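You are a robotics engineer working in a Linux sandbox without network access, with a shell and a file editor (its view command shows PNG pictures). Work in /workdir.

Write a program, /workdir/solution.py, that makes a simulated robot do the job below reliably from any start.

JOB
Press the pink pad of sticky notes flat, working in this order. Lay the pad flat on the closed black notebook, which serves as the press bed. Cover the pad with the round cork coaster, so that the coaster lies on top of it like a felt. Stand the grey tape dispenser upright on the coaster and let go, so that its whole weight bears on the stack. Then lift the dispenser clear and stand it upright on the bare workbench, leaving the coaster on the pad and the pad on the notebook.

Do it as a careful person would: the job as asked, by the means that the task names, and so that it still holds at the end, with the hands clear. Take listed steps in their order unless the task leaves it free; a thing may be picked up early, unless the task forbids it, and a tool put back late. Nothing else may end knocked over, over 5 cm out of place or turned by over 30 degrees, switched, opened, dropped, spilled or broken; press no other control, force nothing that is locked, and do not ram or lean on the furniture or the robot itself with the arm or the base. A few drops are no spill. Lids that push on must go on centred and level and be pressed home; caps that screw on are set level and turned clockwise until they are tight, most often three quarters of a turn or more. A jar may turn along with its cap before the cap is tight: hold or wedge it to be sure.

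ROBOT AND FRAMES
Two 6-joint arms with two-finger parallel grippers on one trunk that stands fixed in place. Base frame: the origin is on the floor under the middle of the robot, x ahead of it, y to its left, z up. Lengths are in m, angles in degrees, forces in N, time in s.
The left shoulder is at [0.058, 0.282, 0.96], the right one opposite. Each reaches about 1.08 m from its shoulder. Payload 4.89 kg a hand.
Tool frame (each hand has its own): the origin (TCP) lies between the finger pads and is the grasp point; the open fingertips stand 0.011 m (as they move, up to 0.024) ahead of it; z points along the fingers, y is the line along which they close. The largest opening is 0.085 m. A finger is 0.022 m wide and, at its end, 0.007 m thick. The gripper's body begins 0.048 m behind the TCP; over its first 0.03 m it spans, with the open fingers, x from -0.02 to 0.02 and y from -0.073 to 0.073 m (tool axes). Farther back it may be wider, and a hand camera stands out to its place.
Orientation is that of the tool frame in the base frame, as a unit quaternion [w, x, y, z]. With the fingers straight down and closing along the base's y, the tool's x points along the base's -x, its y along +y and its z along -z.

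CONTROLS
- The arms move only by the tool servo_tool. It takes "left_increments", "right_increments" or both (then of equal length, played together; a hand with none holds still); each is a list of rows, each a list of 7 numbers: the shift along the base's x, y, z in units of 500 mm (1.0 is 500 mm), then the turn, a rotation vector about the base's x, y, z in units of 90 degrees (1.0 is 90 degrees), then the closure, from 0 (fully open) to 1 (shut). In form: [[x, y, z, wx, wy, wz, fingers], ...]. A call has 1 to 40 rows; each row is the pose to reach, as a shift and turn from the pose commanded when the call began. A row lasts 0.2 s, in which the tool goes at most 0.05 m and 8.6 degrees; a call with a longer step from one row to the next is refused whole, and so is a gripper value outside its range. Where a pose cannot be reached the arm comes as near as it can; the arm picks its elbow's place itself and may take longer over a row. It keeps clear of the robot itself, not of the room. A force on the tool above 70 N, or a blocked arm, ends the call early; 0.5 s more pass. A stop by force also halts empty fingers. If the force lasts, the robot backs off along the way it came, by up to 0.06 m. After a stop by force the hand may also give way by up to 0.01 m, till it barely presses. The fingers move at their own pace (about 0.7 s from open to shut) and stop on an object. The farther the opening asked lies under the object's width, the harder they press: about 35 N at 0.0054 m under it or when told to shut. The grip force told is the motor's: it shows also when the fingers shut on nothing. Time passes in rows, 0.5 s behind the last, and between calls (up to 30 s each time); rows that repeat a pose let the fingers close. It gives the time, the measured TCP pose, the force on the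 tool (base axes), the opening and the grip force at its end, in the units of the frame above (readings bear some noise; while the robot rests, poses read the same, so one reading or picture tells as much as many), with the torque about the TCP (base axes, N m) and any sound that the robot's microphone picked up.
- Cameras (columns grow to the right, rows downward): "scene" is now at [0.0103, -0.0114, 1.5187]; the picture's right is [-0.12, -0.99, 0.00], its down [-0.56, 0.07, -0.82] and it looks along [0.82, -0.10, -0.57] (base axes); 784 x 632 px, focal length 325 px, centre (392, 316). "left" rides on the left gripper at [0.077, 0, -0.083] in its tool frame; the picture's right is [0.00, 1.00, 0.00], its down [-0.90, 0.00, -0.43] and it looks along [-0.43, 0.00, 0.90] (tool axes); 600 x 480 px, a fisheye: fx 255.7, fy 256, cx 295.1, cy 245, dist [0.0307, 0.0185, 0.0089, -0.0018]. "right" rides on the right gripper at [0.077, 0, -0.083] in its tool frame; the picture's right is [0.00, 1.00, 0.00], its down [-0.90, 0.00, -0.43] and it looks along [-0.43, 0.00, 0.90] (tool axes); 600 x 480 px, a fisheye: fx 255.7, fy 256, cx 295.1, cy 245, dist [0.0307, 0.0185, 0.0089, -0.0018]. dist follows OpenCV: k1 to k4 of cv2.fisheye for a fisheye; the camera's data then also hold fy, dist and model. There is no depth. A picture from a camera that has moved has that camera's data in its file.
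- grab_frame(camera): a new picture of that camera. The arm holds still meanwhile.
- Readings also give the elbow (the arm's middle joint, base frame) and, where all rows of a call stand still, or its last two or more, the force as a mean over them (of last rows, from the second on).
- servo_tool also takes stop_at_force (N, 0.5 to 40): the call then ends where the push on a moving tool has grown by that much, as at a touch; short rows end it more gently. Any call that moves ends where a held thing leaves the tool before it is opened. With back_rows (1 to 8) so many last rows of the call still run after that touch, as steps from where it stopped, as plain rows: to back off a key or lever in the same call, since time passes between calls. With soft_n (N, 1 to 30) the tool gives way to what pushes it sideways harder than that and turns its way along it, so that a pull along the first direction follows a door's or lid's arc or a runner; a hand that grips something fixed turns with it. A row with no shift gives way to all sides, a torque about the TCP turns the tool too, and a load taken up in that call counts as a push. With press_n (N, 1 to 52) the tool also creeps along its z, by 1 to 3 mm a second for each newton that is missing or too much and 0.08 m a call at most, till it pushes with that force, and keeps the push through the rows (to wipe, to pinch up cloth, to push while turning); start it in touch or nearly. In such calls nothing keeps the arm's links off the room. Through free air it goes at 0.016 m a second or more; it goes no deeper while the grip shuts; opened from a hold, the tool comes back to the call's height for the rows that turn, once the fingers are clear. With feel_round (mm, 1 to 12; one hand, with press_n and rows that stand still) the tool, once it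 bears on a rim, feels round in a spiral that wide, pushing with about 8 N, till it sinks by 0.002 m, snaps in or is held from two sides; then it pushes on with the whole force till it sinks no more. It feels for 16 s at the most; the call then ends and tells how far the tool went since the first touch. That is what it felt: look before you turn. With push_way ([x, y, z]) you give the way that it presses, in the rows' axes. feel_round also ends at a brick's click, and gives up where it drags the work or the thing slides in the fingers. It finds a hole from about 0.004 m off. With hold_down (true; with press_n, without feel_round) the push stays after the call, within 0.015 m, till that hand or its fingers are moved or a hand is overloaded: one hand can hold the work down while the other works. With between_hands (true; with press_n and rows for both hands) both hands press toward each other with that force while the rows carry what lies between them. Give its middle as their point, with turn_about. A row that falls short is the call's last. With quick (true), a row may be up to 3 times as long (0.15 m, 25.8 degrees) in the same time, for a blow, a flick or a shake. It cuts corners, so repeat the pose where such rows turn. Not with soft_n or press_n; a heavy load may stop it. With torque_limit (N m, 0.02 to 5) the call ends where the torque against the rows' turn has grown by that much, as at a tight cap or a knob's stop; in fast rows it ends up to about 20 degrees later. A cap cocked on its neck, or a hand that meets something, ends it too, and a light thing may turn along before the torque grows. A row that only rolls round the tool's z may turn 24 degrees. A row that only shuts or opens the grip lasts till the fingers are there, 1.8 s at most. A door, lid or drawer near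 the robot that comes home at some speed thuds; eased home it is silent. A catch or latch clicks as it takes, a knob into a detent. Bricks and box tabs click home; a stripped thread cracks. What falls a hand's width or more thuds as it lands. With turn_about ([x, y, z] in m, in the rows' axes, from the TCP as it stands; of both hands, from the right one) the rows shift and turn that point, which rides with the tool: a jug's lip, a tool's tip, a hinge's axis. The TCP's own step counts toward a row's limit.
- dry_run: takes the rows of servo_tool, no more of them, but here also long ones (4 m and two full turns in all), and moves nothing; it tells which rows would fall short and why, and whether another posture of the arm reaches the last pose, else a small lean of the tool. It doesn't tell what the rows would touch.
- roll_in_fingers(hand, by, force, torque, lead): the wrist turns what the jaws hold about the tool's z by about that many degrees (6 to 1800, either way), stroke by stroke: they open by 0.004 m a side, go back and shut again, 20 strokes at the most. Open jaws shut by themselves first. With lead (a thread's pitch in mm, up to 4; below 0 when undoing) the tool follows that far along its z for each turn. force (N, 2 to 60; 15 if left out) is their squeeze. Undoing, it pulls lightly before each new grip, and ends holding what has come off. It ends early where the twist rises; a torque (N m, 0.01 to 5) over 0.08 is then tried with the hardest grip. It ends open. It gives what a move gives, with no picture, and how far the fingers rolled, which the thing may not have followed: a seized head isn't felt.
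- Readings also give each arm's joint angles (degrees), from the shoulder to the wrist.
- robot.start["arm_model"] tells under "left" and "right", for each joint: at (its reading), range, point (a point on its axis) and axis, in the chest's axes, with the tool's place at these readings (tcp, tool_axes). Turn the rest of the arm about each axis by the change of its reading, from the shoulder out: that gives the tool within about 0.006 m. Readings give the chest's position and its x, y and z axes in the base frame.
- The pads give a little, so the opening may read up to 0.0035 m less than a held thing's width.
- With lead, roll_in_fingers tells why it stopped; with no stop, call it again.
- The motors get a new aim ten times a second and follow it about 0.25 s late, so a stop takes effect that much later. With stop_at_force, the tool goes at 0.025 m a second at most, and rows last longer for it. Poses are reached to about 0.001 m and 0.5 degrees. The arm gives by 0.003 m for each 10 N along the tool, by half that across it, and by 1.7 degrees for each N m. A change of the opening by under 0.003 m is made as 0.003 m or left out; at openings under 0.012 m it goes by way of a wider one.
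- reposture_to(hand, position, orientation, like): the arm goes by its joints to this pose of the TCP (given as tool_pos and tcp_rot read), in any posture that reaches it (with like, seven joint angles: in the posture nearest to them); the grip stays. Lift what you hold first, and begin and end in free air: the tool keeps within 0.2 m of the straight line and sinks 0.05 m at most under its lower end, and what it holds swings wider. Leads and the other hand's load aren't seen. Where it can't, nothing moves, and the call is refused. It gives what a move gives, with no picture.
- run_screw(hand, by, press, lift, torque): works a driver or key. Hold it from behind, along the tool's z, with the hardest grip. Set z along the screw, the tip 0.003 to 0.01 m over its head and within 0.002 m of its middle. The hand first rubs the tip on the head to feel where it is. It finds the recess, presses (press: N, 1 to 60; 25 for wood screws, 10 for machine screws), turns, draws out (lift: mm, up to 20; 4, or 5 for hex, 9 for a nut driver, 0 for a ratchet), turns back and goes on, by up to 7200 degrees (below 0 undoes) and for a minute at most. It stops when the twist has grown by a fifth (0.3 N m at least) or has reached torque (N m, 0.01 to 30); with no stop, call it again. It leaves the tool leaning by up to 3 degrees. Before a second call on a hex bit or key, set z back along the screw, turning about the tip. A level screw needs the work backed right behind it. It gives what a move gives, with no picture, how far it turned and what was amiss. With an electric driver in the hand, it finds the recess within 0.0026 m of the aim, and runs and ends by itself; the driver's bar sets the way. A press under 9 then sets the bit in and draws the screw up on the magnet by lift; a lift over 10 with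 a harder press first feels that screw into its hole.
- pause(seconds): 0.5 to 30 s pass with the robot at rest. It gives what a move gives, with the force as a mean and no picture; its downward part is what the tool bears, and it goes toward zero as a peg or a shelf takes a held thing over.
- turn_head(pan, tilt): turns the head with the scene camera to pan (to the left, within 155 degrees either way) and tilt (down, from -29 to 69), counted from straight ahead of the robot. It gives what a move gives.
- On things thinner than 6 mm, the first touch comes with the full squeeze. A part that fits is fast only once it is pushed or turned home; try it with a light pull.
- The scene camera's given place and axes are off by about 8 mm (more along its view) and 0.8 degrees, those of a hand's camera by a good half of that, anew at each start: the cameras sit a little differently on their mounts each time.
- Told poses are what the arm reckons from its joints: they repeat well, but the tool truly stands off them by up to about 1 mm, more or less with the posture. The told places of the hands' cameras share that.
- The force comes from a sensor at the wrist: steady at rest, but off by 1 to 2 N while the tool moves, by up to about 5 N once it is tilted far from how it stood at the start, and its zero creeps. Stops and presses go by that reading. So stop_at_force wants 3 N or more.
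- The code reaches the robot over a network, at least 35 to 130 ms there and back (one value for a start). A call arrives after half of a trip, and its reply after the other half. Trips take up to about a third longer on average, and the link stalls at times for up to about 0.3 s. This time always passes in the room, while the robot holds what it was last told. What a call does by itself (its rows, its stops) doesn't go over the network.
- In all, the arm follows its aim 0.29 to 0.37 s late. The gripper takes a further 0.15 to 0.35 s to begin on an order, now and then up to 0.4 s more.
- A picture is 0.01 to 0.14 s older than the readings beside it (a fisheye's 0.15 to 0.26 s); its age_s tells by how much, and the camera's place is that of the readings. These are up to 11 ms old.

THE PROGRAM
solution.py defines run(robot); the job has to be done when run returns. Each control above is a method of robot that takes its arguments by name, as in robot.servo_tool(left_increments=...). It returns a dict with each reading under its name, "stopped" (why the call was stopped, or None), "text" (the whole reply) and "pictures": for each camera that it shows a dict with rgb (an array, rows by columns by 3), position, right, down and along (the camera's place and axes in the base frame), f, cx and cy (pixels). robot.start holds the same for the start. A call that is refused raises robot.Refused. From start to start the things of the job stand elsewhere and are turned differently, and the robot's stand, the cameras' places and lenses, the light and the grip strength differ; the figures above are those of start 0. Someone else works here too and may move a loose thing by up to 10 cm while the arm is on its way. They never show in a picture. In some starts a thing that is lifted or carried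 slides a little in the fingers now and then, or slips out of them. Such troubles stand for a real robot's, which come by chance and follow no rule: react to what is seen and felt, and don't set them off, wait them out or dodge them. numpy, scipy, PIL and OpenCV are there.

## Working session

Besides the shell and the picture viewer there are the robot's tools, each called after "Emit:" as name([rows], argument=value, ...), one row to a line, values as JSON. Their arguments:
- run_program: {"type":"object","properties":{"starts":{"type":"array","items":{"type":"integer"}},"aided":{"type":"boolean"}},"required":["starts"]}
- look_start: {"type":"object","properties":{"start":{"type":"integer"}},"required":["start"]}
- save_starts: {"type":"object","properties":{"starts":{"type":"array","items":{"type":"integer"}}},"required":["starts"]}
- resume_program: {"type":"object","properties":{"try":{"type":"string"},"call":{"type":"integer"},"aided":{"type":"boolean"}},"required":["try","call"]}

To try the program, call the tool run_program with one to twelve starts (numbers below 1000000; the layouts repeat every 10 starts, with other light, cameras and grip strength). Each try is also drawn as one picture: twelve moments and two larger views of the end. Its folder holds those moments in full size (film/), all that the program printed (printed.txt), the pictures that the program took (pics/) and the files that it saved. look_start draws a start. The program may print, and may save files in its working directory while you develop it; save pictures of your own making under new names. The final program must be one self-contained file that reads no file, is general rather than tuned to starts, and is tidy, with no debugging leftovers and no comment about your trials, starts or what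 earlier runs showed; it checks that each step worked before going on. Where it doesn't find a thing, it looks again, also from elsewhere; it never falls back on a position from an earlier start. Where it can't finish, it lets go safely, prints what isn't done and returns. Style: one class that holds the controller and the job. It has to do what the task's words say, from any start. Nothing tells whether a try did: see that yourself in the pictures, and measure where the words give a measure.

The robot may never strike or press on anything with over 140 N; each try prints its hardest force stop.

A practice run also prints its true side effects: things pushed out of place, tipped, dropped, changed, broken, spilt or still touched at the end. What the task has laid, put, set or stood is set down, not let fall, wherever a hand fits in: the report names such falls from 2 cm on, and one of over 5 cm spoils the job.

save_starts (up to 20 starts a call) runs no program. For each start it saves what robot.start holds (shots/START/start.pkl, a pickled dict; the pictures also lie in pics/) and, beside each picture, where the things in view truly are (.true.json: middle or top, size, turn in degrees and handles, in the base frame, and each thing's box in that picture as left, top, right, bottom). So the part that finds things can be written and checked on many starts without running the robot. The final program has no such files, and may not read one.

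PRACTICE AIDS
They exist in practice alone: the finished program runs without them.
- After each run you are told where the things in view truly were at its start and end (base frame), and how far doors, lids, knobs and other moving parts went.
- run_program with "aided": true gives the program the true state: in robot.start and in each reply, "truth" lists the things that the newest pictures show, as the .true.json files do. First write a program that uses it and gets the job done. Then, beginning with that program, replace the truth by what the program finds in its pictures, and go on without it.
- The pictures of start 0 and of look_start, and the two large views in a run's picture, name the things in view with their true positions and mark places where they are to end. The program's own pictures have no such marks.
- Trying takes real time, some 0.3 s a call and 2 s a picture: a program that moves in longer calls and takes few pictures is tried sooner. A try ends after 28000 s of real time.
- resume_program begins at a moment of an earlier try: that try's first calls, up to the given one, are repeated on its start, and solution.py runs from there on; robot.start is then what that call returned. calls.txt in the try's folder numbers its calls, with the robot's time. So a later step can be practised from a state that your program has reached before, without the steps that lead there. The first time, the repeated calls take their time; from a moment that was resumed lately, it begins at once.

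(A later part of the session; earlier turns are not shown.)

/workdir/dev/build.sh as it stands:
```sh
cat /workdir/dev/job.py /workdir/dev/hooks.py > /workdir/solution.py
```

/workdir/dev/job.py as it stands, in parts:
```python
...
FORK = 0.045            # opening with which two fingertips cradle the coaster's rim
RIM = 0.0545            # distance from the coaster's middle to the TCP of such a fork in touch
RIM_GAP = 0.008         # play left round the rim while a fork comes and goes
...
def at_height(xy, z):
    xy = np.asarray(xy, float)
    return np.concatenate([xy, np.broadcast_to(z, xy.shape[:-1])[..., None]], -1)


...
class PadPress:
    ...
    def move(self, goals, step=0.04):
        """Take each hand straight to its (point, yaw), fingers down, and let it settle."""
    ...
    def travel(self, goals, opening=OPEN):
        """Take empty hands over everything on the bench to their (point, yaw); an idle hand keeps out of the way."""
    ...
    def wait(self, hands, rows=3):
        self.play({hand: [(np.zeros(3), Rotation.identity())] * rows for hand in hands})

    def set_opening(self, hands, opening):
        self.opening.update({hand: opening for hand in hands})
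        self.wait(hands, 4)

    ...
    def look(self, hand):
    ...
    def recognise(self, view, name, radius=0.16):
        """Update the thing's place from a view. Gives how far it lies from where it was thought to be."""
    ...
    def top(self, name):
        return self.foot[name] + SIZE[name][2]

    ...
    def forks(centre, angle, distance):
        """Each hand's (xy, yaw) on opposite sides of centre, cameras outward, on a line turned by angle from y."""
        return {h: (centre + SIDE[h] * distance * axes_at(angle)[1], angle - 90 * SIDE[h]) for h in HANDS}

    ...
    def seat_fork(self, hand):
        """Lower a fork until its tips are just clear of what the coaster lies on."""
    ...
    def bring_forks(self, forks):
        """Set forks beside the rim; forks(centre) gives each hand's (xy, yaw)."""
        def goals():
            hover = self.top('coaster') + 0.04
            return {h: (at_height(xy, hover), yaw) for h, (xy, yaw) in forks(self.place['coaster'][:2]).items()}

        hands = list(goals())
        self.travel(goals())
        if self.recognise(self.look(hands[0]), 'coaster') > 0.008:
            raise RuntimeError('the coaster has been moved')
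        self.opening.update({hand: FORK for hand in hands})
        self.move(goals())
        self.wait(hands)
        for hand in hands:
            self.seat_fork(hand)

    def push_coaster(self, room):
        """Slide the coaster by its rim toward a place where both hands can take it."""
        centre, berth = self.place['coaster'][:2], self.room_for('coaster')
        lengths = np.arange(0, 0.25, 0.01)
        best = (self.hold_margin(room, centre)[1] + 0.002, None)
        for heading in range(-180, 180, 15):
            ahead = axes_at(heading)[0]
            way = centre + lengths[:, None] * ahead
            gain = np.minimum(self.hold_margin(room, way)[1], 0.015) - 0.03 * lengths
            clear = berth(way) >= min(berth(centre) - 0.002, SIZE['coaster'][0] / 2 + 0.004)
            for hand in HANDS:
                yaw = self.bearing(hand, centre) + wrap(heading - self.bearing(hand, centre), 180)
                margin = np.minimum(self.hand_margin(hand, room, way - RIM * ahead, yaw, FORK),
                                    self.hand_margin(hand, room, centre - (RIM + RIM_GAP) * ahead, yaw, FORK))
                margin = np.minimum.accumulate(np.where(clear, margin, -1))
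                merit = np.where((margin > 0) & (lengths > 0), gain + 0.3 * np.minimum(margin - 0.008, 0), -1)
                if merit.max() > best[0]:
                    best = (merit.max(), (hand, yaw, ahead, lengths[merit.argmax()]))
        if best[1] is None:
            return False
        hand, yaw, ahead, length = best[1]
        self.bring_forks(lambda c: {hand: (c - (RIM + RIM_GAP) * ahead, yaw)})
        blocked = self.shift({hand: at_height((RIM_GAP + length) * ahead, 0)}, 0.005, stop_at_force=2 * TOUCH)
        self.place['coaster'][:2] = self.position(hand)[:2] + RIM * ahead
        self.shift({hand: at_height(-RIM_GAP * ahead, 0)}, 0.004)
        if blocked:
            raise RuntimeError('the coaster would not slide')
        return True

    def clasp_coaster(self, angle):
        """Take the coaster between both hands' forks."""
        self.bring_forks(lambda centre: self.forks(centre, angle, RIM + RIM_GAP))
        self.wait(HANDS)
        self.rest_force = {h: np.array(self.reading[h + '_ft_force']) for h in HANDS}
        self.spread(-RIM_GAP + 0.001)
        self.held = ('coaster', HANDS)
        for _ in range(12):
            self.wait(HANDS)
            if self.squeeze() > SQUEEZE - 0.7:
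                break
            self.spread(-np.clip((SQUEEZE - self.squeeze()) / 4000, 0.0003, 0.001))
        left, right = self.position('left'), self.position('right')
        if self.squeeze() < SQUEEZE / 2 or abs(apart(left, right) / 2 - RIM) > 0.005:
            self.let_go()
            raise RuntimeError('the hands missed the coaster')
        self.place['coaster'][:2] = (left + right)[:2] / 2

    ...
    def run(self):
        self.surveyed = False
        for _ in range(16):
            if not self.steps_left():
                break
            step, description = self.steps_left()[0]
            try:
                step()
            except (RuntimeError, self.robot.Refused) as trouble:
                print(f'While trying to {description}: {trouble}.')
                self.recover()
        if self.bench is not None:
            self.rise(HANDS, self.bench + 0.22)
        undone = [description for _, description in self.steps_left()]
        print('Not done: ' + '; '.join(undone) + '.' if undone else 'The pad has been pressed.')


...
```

View /workdir/dev/a.png

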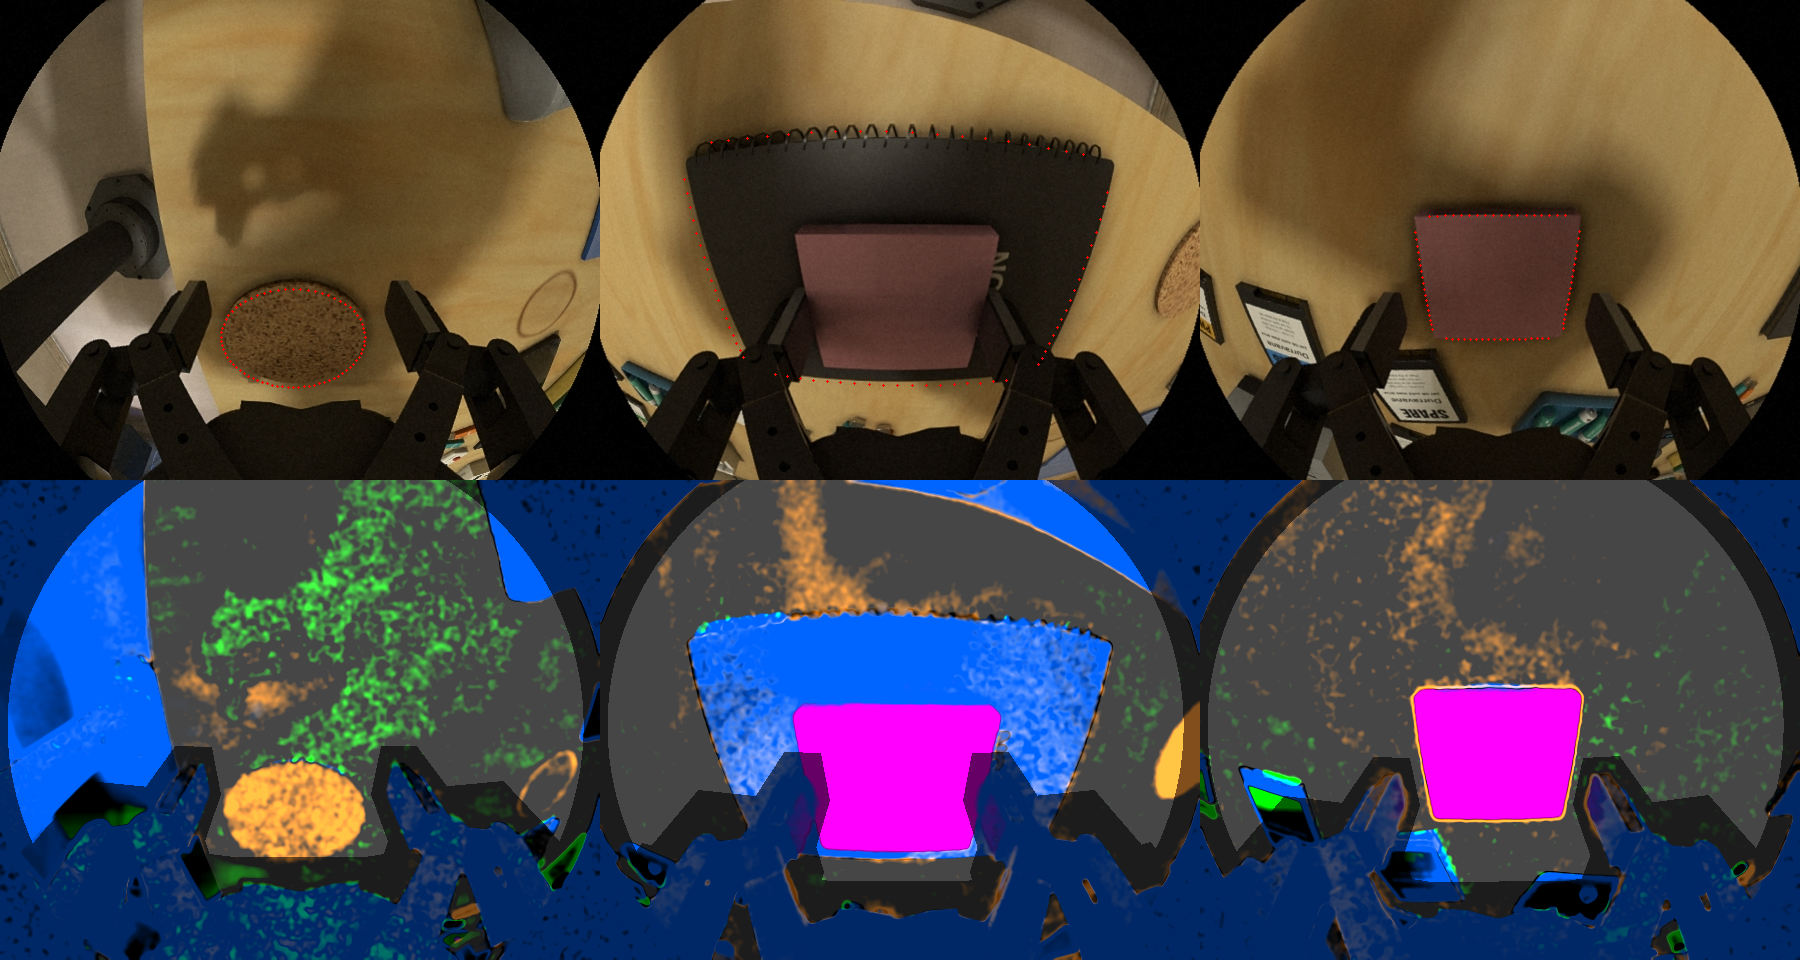

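```bash
cd /workdir; python3 - <<'E'
s=open('dev/job.py').read()
s=s.replace("""        hands = list(goals())
        self.travel(goals())
        if self.recognise(self.look(hands[0]), 'coaster') > 0.008:
            raise RuntimeError('the coaster has been moved')
        self.opening.update({hand: FORK for hand in hands})
        self.move(goals())
        self.wait(hands)
        for hand in hands:
            self.seat_fork(hand)
""","""        hands, seen_from_above = list(forks), self.place['coaster']
        self.travel({h: (at_height(xy, self.top('coaster') + 0.04), yaw) for h, (xy, yaw) in forks.items()})
        if self.recognise(self.look(hands[0]), 'coaster') > 0.01:
            raise RuntimeError('the coaster has been moved')
        self.place['coaster'] = seen_from_above
        self.set_opening(hands, FORK)
        for hand in hands:
            self.seat_fork(hand)
""")
s=s.replace('''        """Set forks beside the rim; forks(centre) gives each hand's (xy, yaw)."""
        def goals():
            hover = self.top('coaster') + 0.04
            return {h: (at_height(xy, hover), yaw) for h, (xy, yaw) in forks(self.place['coaster'][:2]).items()}

''','''        """Set each hand's fork beside the coaster's rim at its (xy, yaw)."""
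''')
s=s.replace("self.bring_forks(lambda c: {hand: (c - (RIM + RIM_GAP) * ahead, yaw)})","self.bring_forks({hand: (centre - (RIM + RIM_GAP) * ahead, yaw)})")
s=s.replace("self.bring_forks(lambda centre: self.forks(centre, angle, RIM + RIM_GAP))","self.bring_forks(self.forks(self.place['coaster'][:2], angle, RIM + RIM_GAP))")
s=s.replace("for _ in range(16):","for _ in range(12):")
open('dev/job.py','w').write(s)
E
sh dev/build.sh
```

```text
(no output)
```

Emit:
run_program(starts=[0], aided=true)

```text
start 0: the program ran to its end; ended at 240 s after 124 calls; force stops 0; side effects: none; picture: runs/011_start0/film.png
truly, at the start (base frame, m): sticky notes middle [0.831, -0.413, 0.765], turned 109.0 degrees; notebook middle [0.727, -0.048, 0.766], turned 11.0 degrees; coaster middle [0.679, 0.202, 0.763], turned 73.0 degrees; tape dispenser middle [0.8, 0.433, 0.796], turned -67.0 degrees; plywood workbench top [0.97, -0.1, 0.76], turned 180.0 degrees
truly, at the end (base frame, m): sticky notes middle [0.727, -0.05, 0.778], turned 102.0 degrees; notebook middle [0.727, -0.048, 0.766], turned 11.0 degrees; coaster middle [0.728, -0.05, 0.786], turned 73.0 degrees; tape dispenser middle [0.8, 0.434, 0.796], turned -67.0 degrees; plywood workbench top [0.97, -0.1, 0.76], turned 180.0 degrees; teal memory stick middle [0.914, -0.06, 0.764], turned -108.0 degrees; orange memory stick middle [0.922, -0.023, 0.764], turned -76.0 degrees; remote colour key middle [0.945, -0.157, 0.771], slid to -0.0 (shut 0.0, open 0.002); light strip remote middle [0.94, -0.155, 0.765], turned 180.0 degrees; remote power key middle [0.957, -0.127, 0.771], slid to -0.0 (shut 0.0, open 0.002); remote dim key middle [0.932, -0.188, 0.771], slid to -0.0 (shut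 0.0, open 0.002); rechargeable battery middle [0.956, -0.251, 0.771], turned -176.0 degrees; mobile phone middle [0.965, 0.087, 0.764], turned -156.0 degrees; rechargeable battery middle [0.963, -0.268, 0.771], turned -177.0 degrees; rechargeable battery middle [0.957, -0.297, 0.771], turned -12.0 degrees; battery tray middle [0.96, -0.29, 0.767], turned 180.0 degrees
truly, parts that move: copier power key slides from 0 (shut) to 2 (open) mm: -0 at the start, -0 to -0 on the way, -0 at the end; copier copy key slides from 0 (shut) to 2 (open) mm: -0 at the start, -0 to -0 on the way, -0 at the end; remote dim key slides from 0 (shut) to 2 (open) mm: -0 at the start, -0 to -0 on the way, -0 at the end; remote colour key slides from 0 (shut) to 2 (open) mm: -0 at the start, -0 to -0 on the way, -0 at the end; remote power key slides from 0 (shut) to 2 (open) mm: -0 at the start, -0 to -0 on the way, -0 at the end; copier erase key slides from 0 (shut) to 2 (open) mm: -0 at the start, -0 to -0 on the way, -0 at the end
While trying to lay the pad on the notebook: the pad has been moved.
The pad has been pressed.
```

```bash
cd /workdir && wc -l dev/job.py && cat dev/job.py
```

```text
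874 dev/job.py
"""Press a pad of sticky notes flat between a notebook and a coaster, with a tape dispenser as the weight.

The things are found in the hand cameras' pictures by colour and outline. The pad and the dispenser are gripped
by one hand. The coaster is wider than the jaws, so both hands hold it by its rim between their four fingertips.
Lengths are in m, angles in degrees, forces in N. A place is (x, y, yaw) in the base frame.
"""
import itertools

import cv2
import numpy as np
from scipy.optimize import least_squares
from scipy.spatial.transform import Rotation

HANDS = ('left', 'right')
SIDE = {'left': 1, 'right': -1}
UP = np.array([0.0, 0.0, 1.0])

# The things in the order in which they are stacked: length, width, height.
SIZE = {'notebook': (0.155, 0.210, 0.013), 'pad': (0.076, 0.076, 0.010),
        'coaster': (0.100, 0.100, 0.006), 'dispenser': (0.150, 0.058, 0.072)}
# What is recognised of each (of the dispenser, its strip of tape): length, width, lower and upper height.
MARK = {'notebook': (0.155, 0.210, 0.0, 0.013), 'pad': (0.076, 0.076, 0.0, 0.010),
        'coaster': (0.100, 0.100, 0.0, 0.006), 'dispenser': (0.118, 0.019, 0.062, 0.062)}

OPEN = 0.085            # widest opening of the jaws
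FORK = 0.045            # opening with which two fingertips cradle the coaster's rim
RIM = 0.0545            # distance from the coaster's middle to the TCP of such a fork in touch
RIM_GAP = 0.008         # play left round the rim while a fork comes and goes
SQUEEZE = 6.0           # force with which the two forks hold the coaster
TOUCH = 4.0             # force that counts as a touch
TRAVEL = 0.15           # height over the bench at which an empty hand travels
CELL = 0.004            # cell size of rectified pictures and of the map of the bench
MAP_CORNER, MAP_SHAPE = np.array([0.35, -0.9]), (210, 450)
# Pairs of places (left hand, right hand) from which the bench is searched; the first two pairs are always used.
LOOKOUTS = [((0.78, 0.38, 0), (0.78, -0.40, 0)), ((0.78, 0.12, 0), (0.78, -0.14, 0)),
            ((0.66, 0.26, 0), (0.66, -0.26, 0)), ((0.80, 0.58, 30), (0.80, -0.60, -30)),
            ((0.86, 0.30, 70), (0.86, -0.30, -70)), ((0.72, 0.16, -70), (0.72, -0.16, 70))]


def ramp(x, low, high):
    return np.clip((x - low) / (high - low), 0, 1)


def axes_at(yaw):
    """Matrix whose rows are the x and y axes of a frame turned by yaw."""
    c, s = np.cos(np.radians(yaw)), np.sin(np.radians(yaw))
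    return np.array([[c, s], [-s, c]])


def at_height(xy, z):
    xy = np.asarray(xy, float)
    return np.concatenate([xy, np.broadcast_to(z, xy.shape[:-1])[..., None]], -1)


def lattice(xs, ys):
    return np.stack(np.meshgrid(xs, ys, indexing='ij'), -1)


def wrap(angle, period):
    return (angle + period / 2) % period - period / 2


def apart(a, b):
    return float(np.linalg.norm(np.subtract(a[:2], b[:2])))


def fingertip(opening):
    """How far the fingertips stand ahead of the TCP: they swing forward as the jaws close."""
    return np.sqrt(0.05715 ** 2 - (0.0376 - (OPEN - opening) / 2) ** 2) - 0.032


def beyond(name, local, size):
    """Signed distance from a thing's outline to points given in its own frame."""
    if name == 'coaster':
        return np.linalg.norm(local, axis=-1) - size[0] / 2
    excess = abs(local) - np.array(size[:2]) / 2
    return np.linalg.norm(np.maximum(excess, 0), axis=-1) + np.minimum(excess.max(-1), 0)


def outline(name):
    """Points on the recognised outline of a thing, and their outward normals, in its own frame."""
    length, width = MARK[name][:2]
    if name == 'coaster':
        normals = np.array([axes_at(a)[0] for a in range(0, 360, 5)])
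        return normals * length / 2, normals
    sides = [(axes_at(90 * k), t) for k in range(4) for t in np.linspace(-0.8, 0.8, 18)]
    return (np.array([(out + t * along) * (length / 2, width / 2) for (out, along), t in sides]),
            np.array([out for (out, _), _ in sides]))


class PadPress:
    """The controller and the job. A step that goes wrong raises RuntimeError and is tried anew."""

    def __init__(self, robot):
        self.robot = robot
        self.reading = robot.start
        chest, chest_axes = np.array(robot.start['chest position']), np.array(robot.start['chest axes'])
        self.pivot = {h: chest + np.array(robot.start['arm_model'][h]['point'][0]) @ chest_axes for h in HANDS}
        self.opening = {h: OPEN for h in HANDS}
        self.mount = {h: np.zeros(6) for h in HANDS}    # correction of each camera's place and axes
        self.calibrated = set()
        self.wood = {}                                  # the bench's colour in each camera
        self.bench = None                               # height of the bench top
        self.bare = np.zeros(MAP_SHAPE, np.float32)
        self.steepest = np.zeros(MAP_SHAPE, np.float32)
        self.place = {}                                 # where each thing is
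        self.foot = {}                                  # the height of its underside
        self.held = None                                # (name, hands) of what is being held
        self.rest_force = None
        self.dispenser_home = None
        self.pressed = False

    # ------------------------------------------------------------------ moving

    def position(self, hand):
        return np.array(self.reading[hand + '_tool_pos'])

    def orientation(self, hand):
        w, x, y, z = self.reading[hand + '_tcp_rot']
        return Rotation.from_quat([x, y, z, w])

    def yaw(self, hand):
        across = self.orientation(hand).apply([0, 1, 0])
        return np.degrees(np.arctan2(-across[0], across[1]))

    def bearing(self, hand, xy):
        """Direction from the arm's pivot to xy; the wrist's range is centred on this yaw."""
        way = np.asarray(xy)[..., :2] - self.pivot[hand][:2]
        return np.degrees(np.arctan2(way[..., 1], way[..., 0]))

    def slack(self, hand, xy, z):
        """Reach to spare with the fingers pointing down at this point, short of a nearly straight elbow."""
        radius = np.linalg.norm(np.asarray(xy)[..., :2] - self.pivot[hand][:2], axis=-1)
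        outward = np.sqrt(np.maximum(radius ** 2 - 0.134 ** 2, 0)) - 0.1
        return 0.803 - np.hypot(outward, z + 0.242 - self.pivot[hand][2])

    def play(self, paths, **options):
        """Run each hand's list of (shift, turn) from its present pose. Tells whether the motion was stopped."""
        count = len(next(iter(paths.values())))
        turning = any(turn.magnitude() > 2.5 for path in paths.values() for _, turn in path)
        batch = 18 if turning else 40
        for first in range(0, count, batch):
            rows = {}
            for hand, path in paths.items():
                done, turned = path[first - 1] if first else (np.zeros(3), Rotation.identity())
                closure = 1 - self.opening[hand] / OPEN
                rows[hand + '_increments'] = [
                    np.r_[(shift - done) / 0.5, (turn * turned.inv()).as_rotvec(degrees=True) / 90, closure].tolist()
                    for shift, turn in path[first:first + batch]]
            self.reading = self.robot.servo_tool(**rows, **options)
            if self.reading['stopped']:
                return True
        return False

    def shift(self, shifts, step, **options):
        """Shift the hands without turning them. Tells whether the motion was stopped."""
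        count = max(1, int(np.ceil(max(np.linalg.norm(s) for s in shifts.values()) / step)))
        return self.play({hand: [(s * k / count, Rotation.identity()) for k in range(1, count + 1)]
                          for hand, s in shifts.items()}, **options)

    def move(self, goals, step=0.04):
        """Take each hand straight to its (point, yaw), fingers down, and let it settle."""
        ways = {h: (point - self.position(h), yaw - self.yaw(h)) for h, (point, yaw) in goals.items()}
        count = 1 + int(max(max(np.linalg.norm(s) / step, abs(a) / 7.5) for s, a in ways.values()))
        paths = {}
        for hand, (way, angle) in ways.items():
            upright = Rotation.from_euler('ZY', [self.yaw(hand), 180], degrees=True)
            righting = (upright * self.orientation(hand).inv()).as_rotvec()
            paths[hand] = [(way * t, Rotation.from_euler('z', angle * t, degrees=True) * Rotation.from_rotvec(righting * t))
                           for t in np.minimum(np.arange(1, count + 3) / count, 1)]
        if self.play(paths) or any(np.linalg.norm(self.position(h) - goals[h][0]) > 0.006 for h in goals):
            raise RuntimeError('a hand did not get to its place')

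    def rise(self, hands, height):
        """Lift the hands that are lower than height straight up, as far as they reach."""
        lifts = {}
        for hand in hands:
            here = self.position(hand)
            goal = height
            while goal > here[2] and self.slack(hand, here, goal) < -0.008:
                goal -= 0.005
            if goal > here[2] + 0.004:
                lifts[hand] = UP * (goal - here[2])
        if lifts:
            self.shift(lifts, 0.025)

    def within_reach(self, hand, xy, z):
        """The point at height z that is nearest to xy and within the hand's reach."""
        xy = np.array(xy[:2], float)
        while self.slack(hand, xy, z) < 0:
            xy -= 0.003 * axes_at(self.bearing(hand, xy))[0]
        return at_height(xy, z)

    def travel(self, goals, opening=OPEN):
        """Take empty hands over everything on the bench to their (point, yaw); an idle hand keeps out of the way."""
        height = self.bench + TRAVEL
        self.rise(HANDS, height)
        over = {h: (self.within_reach(h, point, max(point[2], height)), yaw) for h, (point, yaw) in goals.items()}
        for hand in HANDS:
            self.opening[hand] = opening if hand in goals else OPEN
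            parking = np.array([0.5, 0.5 * SIDE[hand], height + 0.07])
            if hand not in goals and apart(self.position(hand), parking) > 0.02:
                self.move({hand: (parking, 0)})
        self.move(over)
        if any(np.linalg.norm(over[h][0] - goals[h][0]) > 0.002 for h in goals):
            self.move(goals, 0.025)

    def lower(self, hands, depth, force=TOUCH, step=0.003):
        """Go down gently by depth at the most. Tells whether something was touched."""
        return self.shift({hand: -UP * depth for hand in hands}, step, stop_at_force=force)

    def wait(self, hands, rows=3):
        self.play({hand: [(np.zeros(3), Rotation.identity())] * rows for hand in hands})

    def set_opening(self, hands, opening):
        self.opening.update({hand: opening for hand in hands})
        self.wait(hands, 4)

    # ------------------------------------------------------------------ seeing

    def camera(self, view, mount=None):
        mount = self.mount[view['hand']] if mount is None else mount
        return view['position'] + mount[:3] @ view['axes'], Rotation.from_rotvec(mount[3:]).as_matrix() @ view['axes']

    def project(self, view, points):
        origin, axes = self.camera(view)
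        local = (points - origin) @ axes.T
        radius = np.hypot(local[..., 0], local[..., 1]) + 1e-9
        angle = np.arctan2(radius, local[..., 2])
        scale = angle * np.polyval([*view['dist'][::-1], 1], angle ** 2) / radius
        return local[..., :2] * scale[..., None] * (view['f'], view['fy']) + (view['cx'], view['cy'])

    def sample(self, view, layers, points):
        pixels = self.project(view, points).astype(np.float32)
        return [cv2.remap(view[layer], pixels, None, cv2.INTER_LINEAR) for layer in layers]

    def unhidden(self, view):
        """Mask of the pixels that lie within the lens's circle and show no gripper."""
        rows, columns = np.indices(view['rgb'].shape[:2])
        mask = (np.hypot(columns - view['cx'], rows - view['cy']) < 0.48 * columns.shape[1]).astype(np.uint8)
        for hand in HANDS:
            opening = min(self.reading[hand + '_width'], OPEN)
            gap, end = opening / 2, fingertip(opening)
            boxes = [((-0.021, 0.021), (y - 0.015, y + 0.015), (-0.08, -0.047)) for y in np.linspace(-0.06, 0.06, 5)]
            for s in (-1, 1):
                boxes += [((-0.014, 0.014), (s * (gap - 0.004), s * (gap + 0.014)), (end - 0.04, end + 0.004)),
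                          ((-0.02, 0.02), (s * (gap - 0.008), s * (gap + 0.034)), (-0.05, end - 0.034))]
            for box in boxes:
                corners = self.position(hand) + self.orientation(hand).apply(list(itertools.product(*box)))
                if ((corners - view['position']) @ view['axes'][2]).min() > 0:
                    cv2.fillConvexPoly(mask, cv2.convexHull(self.project(view, corners).astype(np.int32)), 0)
        return mask.astype(np.float32)

    def classify(self, view):
        """Add a layer for each thing and for bare wood, telling how well each pixel's colour fits it.

        Colours are taken relative to the bench's own, along axes that shadows hardly change.
        """
        blur = 1.0 if self.bench is None else np.clip(0.28 / (view['position'][2] - self.bench), 1.0, 2.0)
        log = np.log(cv2.GaussianBlur(view['rgb'].astype(np.float32) + 4, (0, 0), blur))
        colour = np.dstack([log[..., 0] - 1.55 * log[..., 1] + 0.55 * log[..., 2], log[..., 2] - log[..., 1], log[..., 1]])
        wood = self.wood.get(view['hand'])
        wooden = (view['valid'] > 0) & (abs(colour[..., 1] + 0.56) < 0.23)
        wooden &= abs(colour[..., 0] + 0.06) < 0.15 if wood is None else abs(colour[..., 0] - wood[0]) < 0.04
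        if wooden.mean() > 0.04:
            wood = np.median(colour[wooden & (colour[..., 2] >= np.median(colour[wooden, 2]))], axis=0)
        if wood is None:
            raise RuntimeError('the workbench is not in view')
        self.wood.setdefault(view['hand'], wood)
        red, pale, light = np.moveaxis(colour - wood, -1, 0)
        lit = ramp(light, -2.0, -1.6)
        tan = ramp(pale, 0.22, 0.12) * lit
        tape = ramp(red, -0.01, -0.05) * ramp(red, -0.22, -0.16) * tan
        glint = ramp(light, 0.1, 0.2) * ramp(pale, 0.02, 0.06) * ramp(cv2.blur(tape, (61, 61)), 0.01, 0.04)
        dark = np.maximum(ramp(pale, 0.08, 0.2) * ramp(light, 0.2, -0.1), ramp(light, -1.3, -1.6))
        view.update(
            pad=ramp(red, 0.12, 0.32) * ramp(pale, 0.0, 0.1) * ramp(red - 0.55 * pale, -0.05, 0.05) * lit,
            coaster=ramp(red, 0.02, 0.07) * ramp(red, 0.26, 0.18) * tan,
            dispenser=np.maximum(tape, glint),
            notebook=dark * ramp(pale, 0.7, 0.55) * (1 - ramp(abs(red), 0.15, 0.25) * lit),
            bare=ramp(red, -0.08, -0.05) * ramp(red, 0.2, 0.14) * ramp(pale - 0.12 * light, 0.19, 0.13) * ramp(light, -1.6, -1.3))

    def look(self, hand):
        picture = self.robot.grab_frame(camera=hand)['pictures'][hand]
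        view = dict(picture, hand=hand, axes=np.array([picture[k] for k in ('right', 'down', 'along')]))
        view['valid'] = self.unhidden(view)
< truncated lines 289-580 >
...moved')
        self.move({hand: (grip_point(hover), yaw + twist)})
        if self.lower([hand], hover - self.foot[name] - height, step=0.004):
            raise RuntimeError(f'a finger met something beside the {name}')
        self.set_opening([hand], opening)
        self.held = (name, [hand])
        if not self.holds():
            self.let_go()
            raise RuntimeError(f'the jaws missed the {name}')

    def carry(self, goal, turn=0.0):
        """Carry the held thing to goal, turning it, only as high as what lies under it requires."""
        name, hands = self.held
        start = self.place[name]
        count = 2 + int(max(apart(start, goal) / 0.015, abs(turn) / 4))
        share = np.linspace(0, 1, count)
        way = start[:2] + share[:, None] * (goal[:2] - start[:2])
        radius = {'pad': 0.065, 'coaster': 0.08, 'dispenser': 0.09}[name]
        floor = np.max([np.where(self.distance_to(other, way) < radius, self.top(other) + 0.009, self.bench + 0.015)
                        for other in self.place if other != name], axis=0)
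        height = (floor - 0.008 * np.maximum(abs(np.subtract.outer(*[np.arange(count)] * 2)) - 1, 0)).max(1)
        arms = {h: self.position(h)[:2] - start[:2] for h in hands}
        if height[0] > self.foot[name]:
            stopped = self.shift({h: UP * (height[0] - self.foot[name]) for h in hands}, 0.006)
            self.foot[name] = height[0]
            if stopped or not self.holds():
                raise RuntimeError(f'the {name} slipped as it was lifted')
        before = np.mean([self.position(h) for h in hands], axis=0)
        stopped = self.play({h: [(np.r_[xy + arms[h] @ axes_at(turn * t) - start[:2] - arms[h], z - self.foot[name]],
                                  Rotation.from_euler('z', turn * t, degrees=True))
                                 for xy, z, t in zip(way, height, share)] for h in hands})
        gone = np.mean([self.position(h) for h in hands], axis=0) - before
        self.place[name], self.foot[name] = start + (*gone[:2], turn), self.foot[name] + gone[2]
        if stopped or not self.holds():
            raise RuntimeError(f'the {name} slipped on the way')
        self.place[name][:2] = goal[:2]

    def set_down(self):
        """Lower the held thing until it rests, and let go of it."""
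        name, hands = self.held
        rest = self.support(name, self.place[name])
        force = TOUCH + 2 * (name == 'dispenser')
        if not self.lower(hands, self.foot[name] - rest + 0.008, force, 0.002) and self.holds():
            self.lower(hands, rest - self.bench + 0.004, force, 0.002)
        self.foot[name] = rest
        self.let_go()

    def let_go(self):
        name, hands = self.held
        if name == 'coaster':
            self.spread(RIM_GAP + 0.002)
        else:
            self.set_opening(hands, OPEN)
        self.held = None
        self.rise(hands, self.bench + TRAVEL)

    def recover(self):
        """Put down what is still held and get the hands clear of the bench."""
        if self.held and self.holds():
            self.set_down()
        elif self.held:
            name = self.held[0]
            self.foot[name] = self.support(name, self.place[name])
            self.let_go()
        if self.bench is not None:
            self.rise(HANDS, self.bench + TRAVEL)

    # ------------------------------------------------------------------ the pad

    def press_spot(self):
        """The spot on the notebook that is nearest to its middle and within the reach of both hands."""
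        notebook = self.place['notebook']
        local = lattice(np.linspace(-0.025, 0.025, 11), np.linspace(-0.055, 0.055, 23)).reshape(-1, 2)
        xy = notebook[:2] + local @ axes_at(notebook[2])
        slack = np.min([self.slack(hand, xy, self.bench + TRAVEL) for hand in HANDS], axis=0)
        return xy[(np.minimum(slack, 0.005) - 0.1 * np.linalg.norm(local, axis=1)).argmax()]

    def lay_pad(self):
        hand = self.handier(self.place['pad'], self.press_spot())
        self.find(hand, 'notebook')
        self.calibrate(hand)
        self.find(hand, 'pad')
        pad, room = self.place['pad'], self.room_for('pad', overhang=True)
        straight = self.bearing(hand, pad)

        def merit(grip):
            yaw, along = grip
            margin = self.hand_margin(hand, room, pad[:2] + along * axes_at(yaw)[0], yaw, OPEN)
            return min(margin, 0.012) - 0.3 * abs(along) - 2e-5 * abs(yaw - straight)

        nearest = straight + wrap(pad[2] - straight, 90)
        yaw, along = max(itertools.product(nearest + np.array([-90, 0, 90]), (0, -0.01, 0.01, -0.02, 0.02)), key=merit)
        opening = SIZE['pad'][1] - 0.003
        self.grasp(hand, 'pad', yaw, along, fingertip(opening) + 0.001, opening)
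        for _ in range(3):
            spot = self.press_spot()
            turn = wrap(self.place['notebook'][2] - self.yaw(hand), 90)
            if abs(self.yaw(hand) + turn - self.bearing(hand, spot)) > 135:
                turn -= 90 * np.sign(self.yaw(hand))
            self.carry(spot, turn)
            self.recognise(self.look(hand), 'notebook')
            if apart(self.press_spot(), spot) < 0.012:
                break
        self.set_down()
        self.find(hand, 'notebook')
        self.find(hand, 'pad')

    # ------------------------------------------------------------------ the coaster

    @staticmethod
    def forks(centre, angle, distance):
        """Each hand's (xy, yaw) on opposite sides of centre, cameras outward, on a line turned by angle from y."""
        return {h: (centre + SIDE[h] * distance * axes_at(angle)[1], angle - 90 * SIDE[h]) for h in HANDS}

    def hold_margin(self, room, centres):
        """For a coaster at each centre: the best line on which to hold it, and what the hands have to spare there."""
        angles = np.array(sorted(range(-45, 46, 5), key=abs))
        margins = np.array([np.min([self.hand_margin(hand, room, xy, yaw, FORK) for distance in (RIM, RIM + RIM_GAP)
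                                    for hand, (xy, yaw) in self.forks(centres, angle, distance).items()], axis=0)
                            for angle in angles])
        return angles[np.minimum(margins, 0.012).argmax(0)], margins.max(0)

    def seat_fork(self, hand):
        """Lower a fork until its tips are just clear of what the coaster lies on."""
        level = self.foot['coaster'] + fingertip(FORK)
        touched = self.lower([hand], self.position(hand)[2] - level + 0.004)
        height = self.position(hand)[2]
        if touched and height > level + 0.0035:
            raise RuntimeError('a finger met something beside the coaster')
        seat = max(height, level - 0.0015) + 0.001 if touched else level + 0.002
        self.shift({hand: UP * (seat - height)}, 0.004)

    def bring_forks(self, forks):
        """Set each hand's fork beside the coaster's rim at its (xy, yaw)."""
        hands, seen_from_above = list(forks), self.place['coaster']
        self.travel({h: (at_height(xy, self.top('coaster') + 0.04), yaw) for h, (xy, yaw) in forks.items()})
        if self.recognise(self.look(hands[0]), 'coaster') > 0.01:
            raise RuntimeError('the coaster has been moved')
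        self.place['coaster'] = seen_from_above
        self.set_opening(hands, FORK)
        for hand in hands:
            self.seat_fork(hand)

    def push_coaster(self, room):
        """Slide the coaster by its rim toward a place where both hands can take it."""
        centre, berth = self.place['coaster'][:2], self.room_for('coaster')
        lengths = np.arange(0, 0.25, 0.01)
        best = (self.hold_margin(room, centre)[1] + 0.002, None)
        for heading in range(-180, 180, 15):
            ahead = axes_at(heading)[0]
            way = centre + lengths[:, None] * ahead
            gain = np.minimum(self.hold_margin(room, way)[1], 0.015) - 0.03 * lengths
            clear = berth(way) >= min(berth(centre) - 0.002, SIZE['coaster'][0] / 2 + 0.004)
            for hand in HANDS:
                yaw = self.bearing(hand, centre) + wrap(heading - self.bearing(hand, centre), 180)
                margin = np.minimum(self.hand_margin(hand, room, way - RIM * ahead, yaw, FORK),
                                    self.hand_margin(hand, room, centre - (RIM + RIM_GAP) * ahead, yaw, FORK))
                margin = np.minimum.accumulate(np.where(clear, margin, -1))
                merit = np.where((margin > 0) & (lengths > 0), gain + 0.3 * np.minimum(margin - 0.008, 0), -1)
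                if merit.max() > best[0]:
                    best = (merit.max(), (hand, yaw, ahead, lengths[merit.argmax()]))
        if best[1] is None:
            return False
        hand, yaw, ahead, length = best[1]
        self.bring_forks({hand: (centre - (RIM + RIM_GAP) * ahead, yaw)})
        blocked = self.shift({hand: at_height((RIM_GAP + length) * ahead, 0)}, 0.005, stop_at_force=2 * TOUCH)
        self.place['coaster'][:2] = self.position(hand)[:2] + RIM * ahead
        self.shift({hand: at_height(-RIM_GAP * ahead, 0)}, 0.004)
        if blocked:
            raise RuntimeError('the coaster would not slide')
        return True

    def clasp_coaster(self, angle):
        """Take the coaster between both hands' forks."""
        self.bring_forks(self.forks(self.place['coaster'][:2], angle, RIM + RIM_GAP))
        self.wait(HANDS)
        self.rest_force = {h: np.array(self.reading[h + '_ft_force']) for h in HANDS}
        self.spread(-RIM_GAP + 0.001)
        self.held = ('coaster', HANDS)
        for _ in range(12):
            self.wait(HANDS)
            if self.squeeze() > SQUEEZE - 0.7:
                break
            self.spread(-np.clip((SQUEEZE - self.squeeze()) / 4000, 0.0003, 0.001))
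        left, right = self.position('left'), self.position('right')
        if self.squeeze() < SQUEEZE / 2 or abs(apart(left, right) / 2 - RIM) > 0.005:
            self.let_go()
            raise RuntimeError('the hands missed the coaster')
        self.place['coaster'][:2] = (left + right)[:2] / 2

    def cover_pad(self):
        for hand in HANDS:
            self.calibrate(hand)
        for _ in range(5):
            self.find(self.handier(self.place['coaster']), 'coaster')
            room = self.room_for('coaster', overhang=True)
            angle, margin = self.hold_margin(room, self.place['coaster'][:2])
            if margin > 0.003 or self.foot['coaster'] > self.bench + 0.002 or not self.push_coaster(room):
                break
        if margin < -0.004:
            raise RuntimeError('there is no room to take the coaster')
        self.clasp_coaster(angle)
        pad = self.place['pad']

        def merit(final):
            slack = min(self.slack(h, xy, self.bench + TRAVEL) for h, (xy, _) in self.forks(pad[:2], final, RIM).items())
            return min(slack, 0.01) - 1e-5 * abs(final - angle)

        self.carry(pad, max(range(-45, 46, 5), key=merit) - angle)
        self.set_down()
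        self.find(self.handier(pad), 'coaster')

    # ------------------------------------------------------------------ the dispenser

    def take_dispenser(self, hand):
        self.find(hand, 'dispenser')
        straight = self.bearing(hand, self.place['dispenser'])
        self.grasp(hand, 'dispenser', straight + wrap(self.place['dispenser'][2] - straight, 180), 0.0, 0.035, FORK)

    def weigh_down(self):
        hand = self.handier(self.place['dispenser'], self.place['coaster'])
        self.take_dispenser(hand)
        if self.dispenser_home is None:
            self.dispenser_home = self.place['dispenser'].copy()
        self.carry(self.place['coaster'])
        self.set_down()
        self.reading = self.robot.pause(seconds=4)
        self.find(hand, 'dispenser')
        self.pressed = apart(self.place['dispenser'], self.place['coaster']) < 0.02

    def bare_spot(self, hand, near, yaw):
        """The place nearest to near where the dispenser and the fingers have bare bench all round."""
        xy = near[:2] + lattice(*[np.arange(-0.25, 0.251, 0.01)] * 2).reshape(-1, 2)
        sole = lattice(np.linspace(-0.08, 0.08, 11), np.linspace(-0.03, 0.03, 5)).reshape(-1, 2)
        footprint = np.vstack([sole, [(0, -0.055), (0, 0.055)]]) @ axes_at(yaw)
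        margin = np.minimum(self.room_for('dispenser', foot=self.bench)(xy[:, None] + footprint).min(1),
                            self.slack(hand, xy, self.bench + TRAVEL) + 0.02)
        best = (np.minimum(margin, 0.02) - 0.03 * np.linalg.norm(xy - near[:2], axis=1)).argmax()
        if margin[best] < 0.004:
            raise RuntimeError('there is no bare spot for the dispenser')
        return xy[best]

    def put_away(self):
        hand = self.handier(self.place['dispenser'], self.dispenser_home)
        self.look_over(hand, self.dispenser_home, height=0.22)
        spot = self.bare_spot(hand, self.dispenser_home, self.place['dispenser'][2])
        self.take_dispenser(hand)
        self.carry(spot)
        self.set_down()
        self.find(hand, 'dispenser')
        self.find(hand, 'coaster')

    # ------------------------------------------------------------------ the job

    def steps_left(self):
        """The steps that remain, judged by where the things were last seen, as (method, description)."""
        steps = [(self.find_things, 'find the things'), (self.lay_pad, 'lay the pad on the notebook'),
                 (self.cover_pad, 'cover the pad with the coaster'), (self.weigh_down, 'stand the dispenser on the coaster'),
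                 (self.put_away, 'stand the dispenser on the bare bench')]
        if not self.surveyed:
            return steps
        if self.distance_to('notebook', self.place['pad'][:2]) > -SIZE['pad'][0] / 2:
            self.pressed = False
            return steps[1:]
        if apart(self.place['coaster'], self.place['pad']) > 0.012:
            self.pressed = False
            return steps[2:]
        if not self.pressed:
            return steps[3:]
        dispenser = self.place['dispenser']
        sole = lattice(np.linspace(-0.075, 0.075, 7), (-0.029, 0.029)) @ axes_at(dispenser[2])
        return steps[4:] if self.distance_to('notebook', dispenser[:2] + sole).min() < 0 else []

    def find_things(self):
        self.survey(list(SIZE))
        self.touch_bench()
        self.surveyed = True

    def run(self):
        self.surveyed = False
        for _ in range(12):
            if not self.steps_left():
                break
            step, description = self.steps_left()[0]
            try:
                step()
            except (RuntimeError, self.robot.Refused) as trouble:
                print(f'While trying to {description}: {trouble}.')
                self.recover()
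        if self.bench is not None:
            self.rise(HANDS, self.bench + 0.22)
        undone = [description for _, description in self.steps_left()]
        print('Not done: ' + '; '.join(undone) + '.' if undone else 'The pad has been pressed.')


def run(robot):
    PadPress(robot).run()
```

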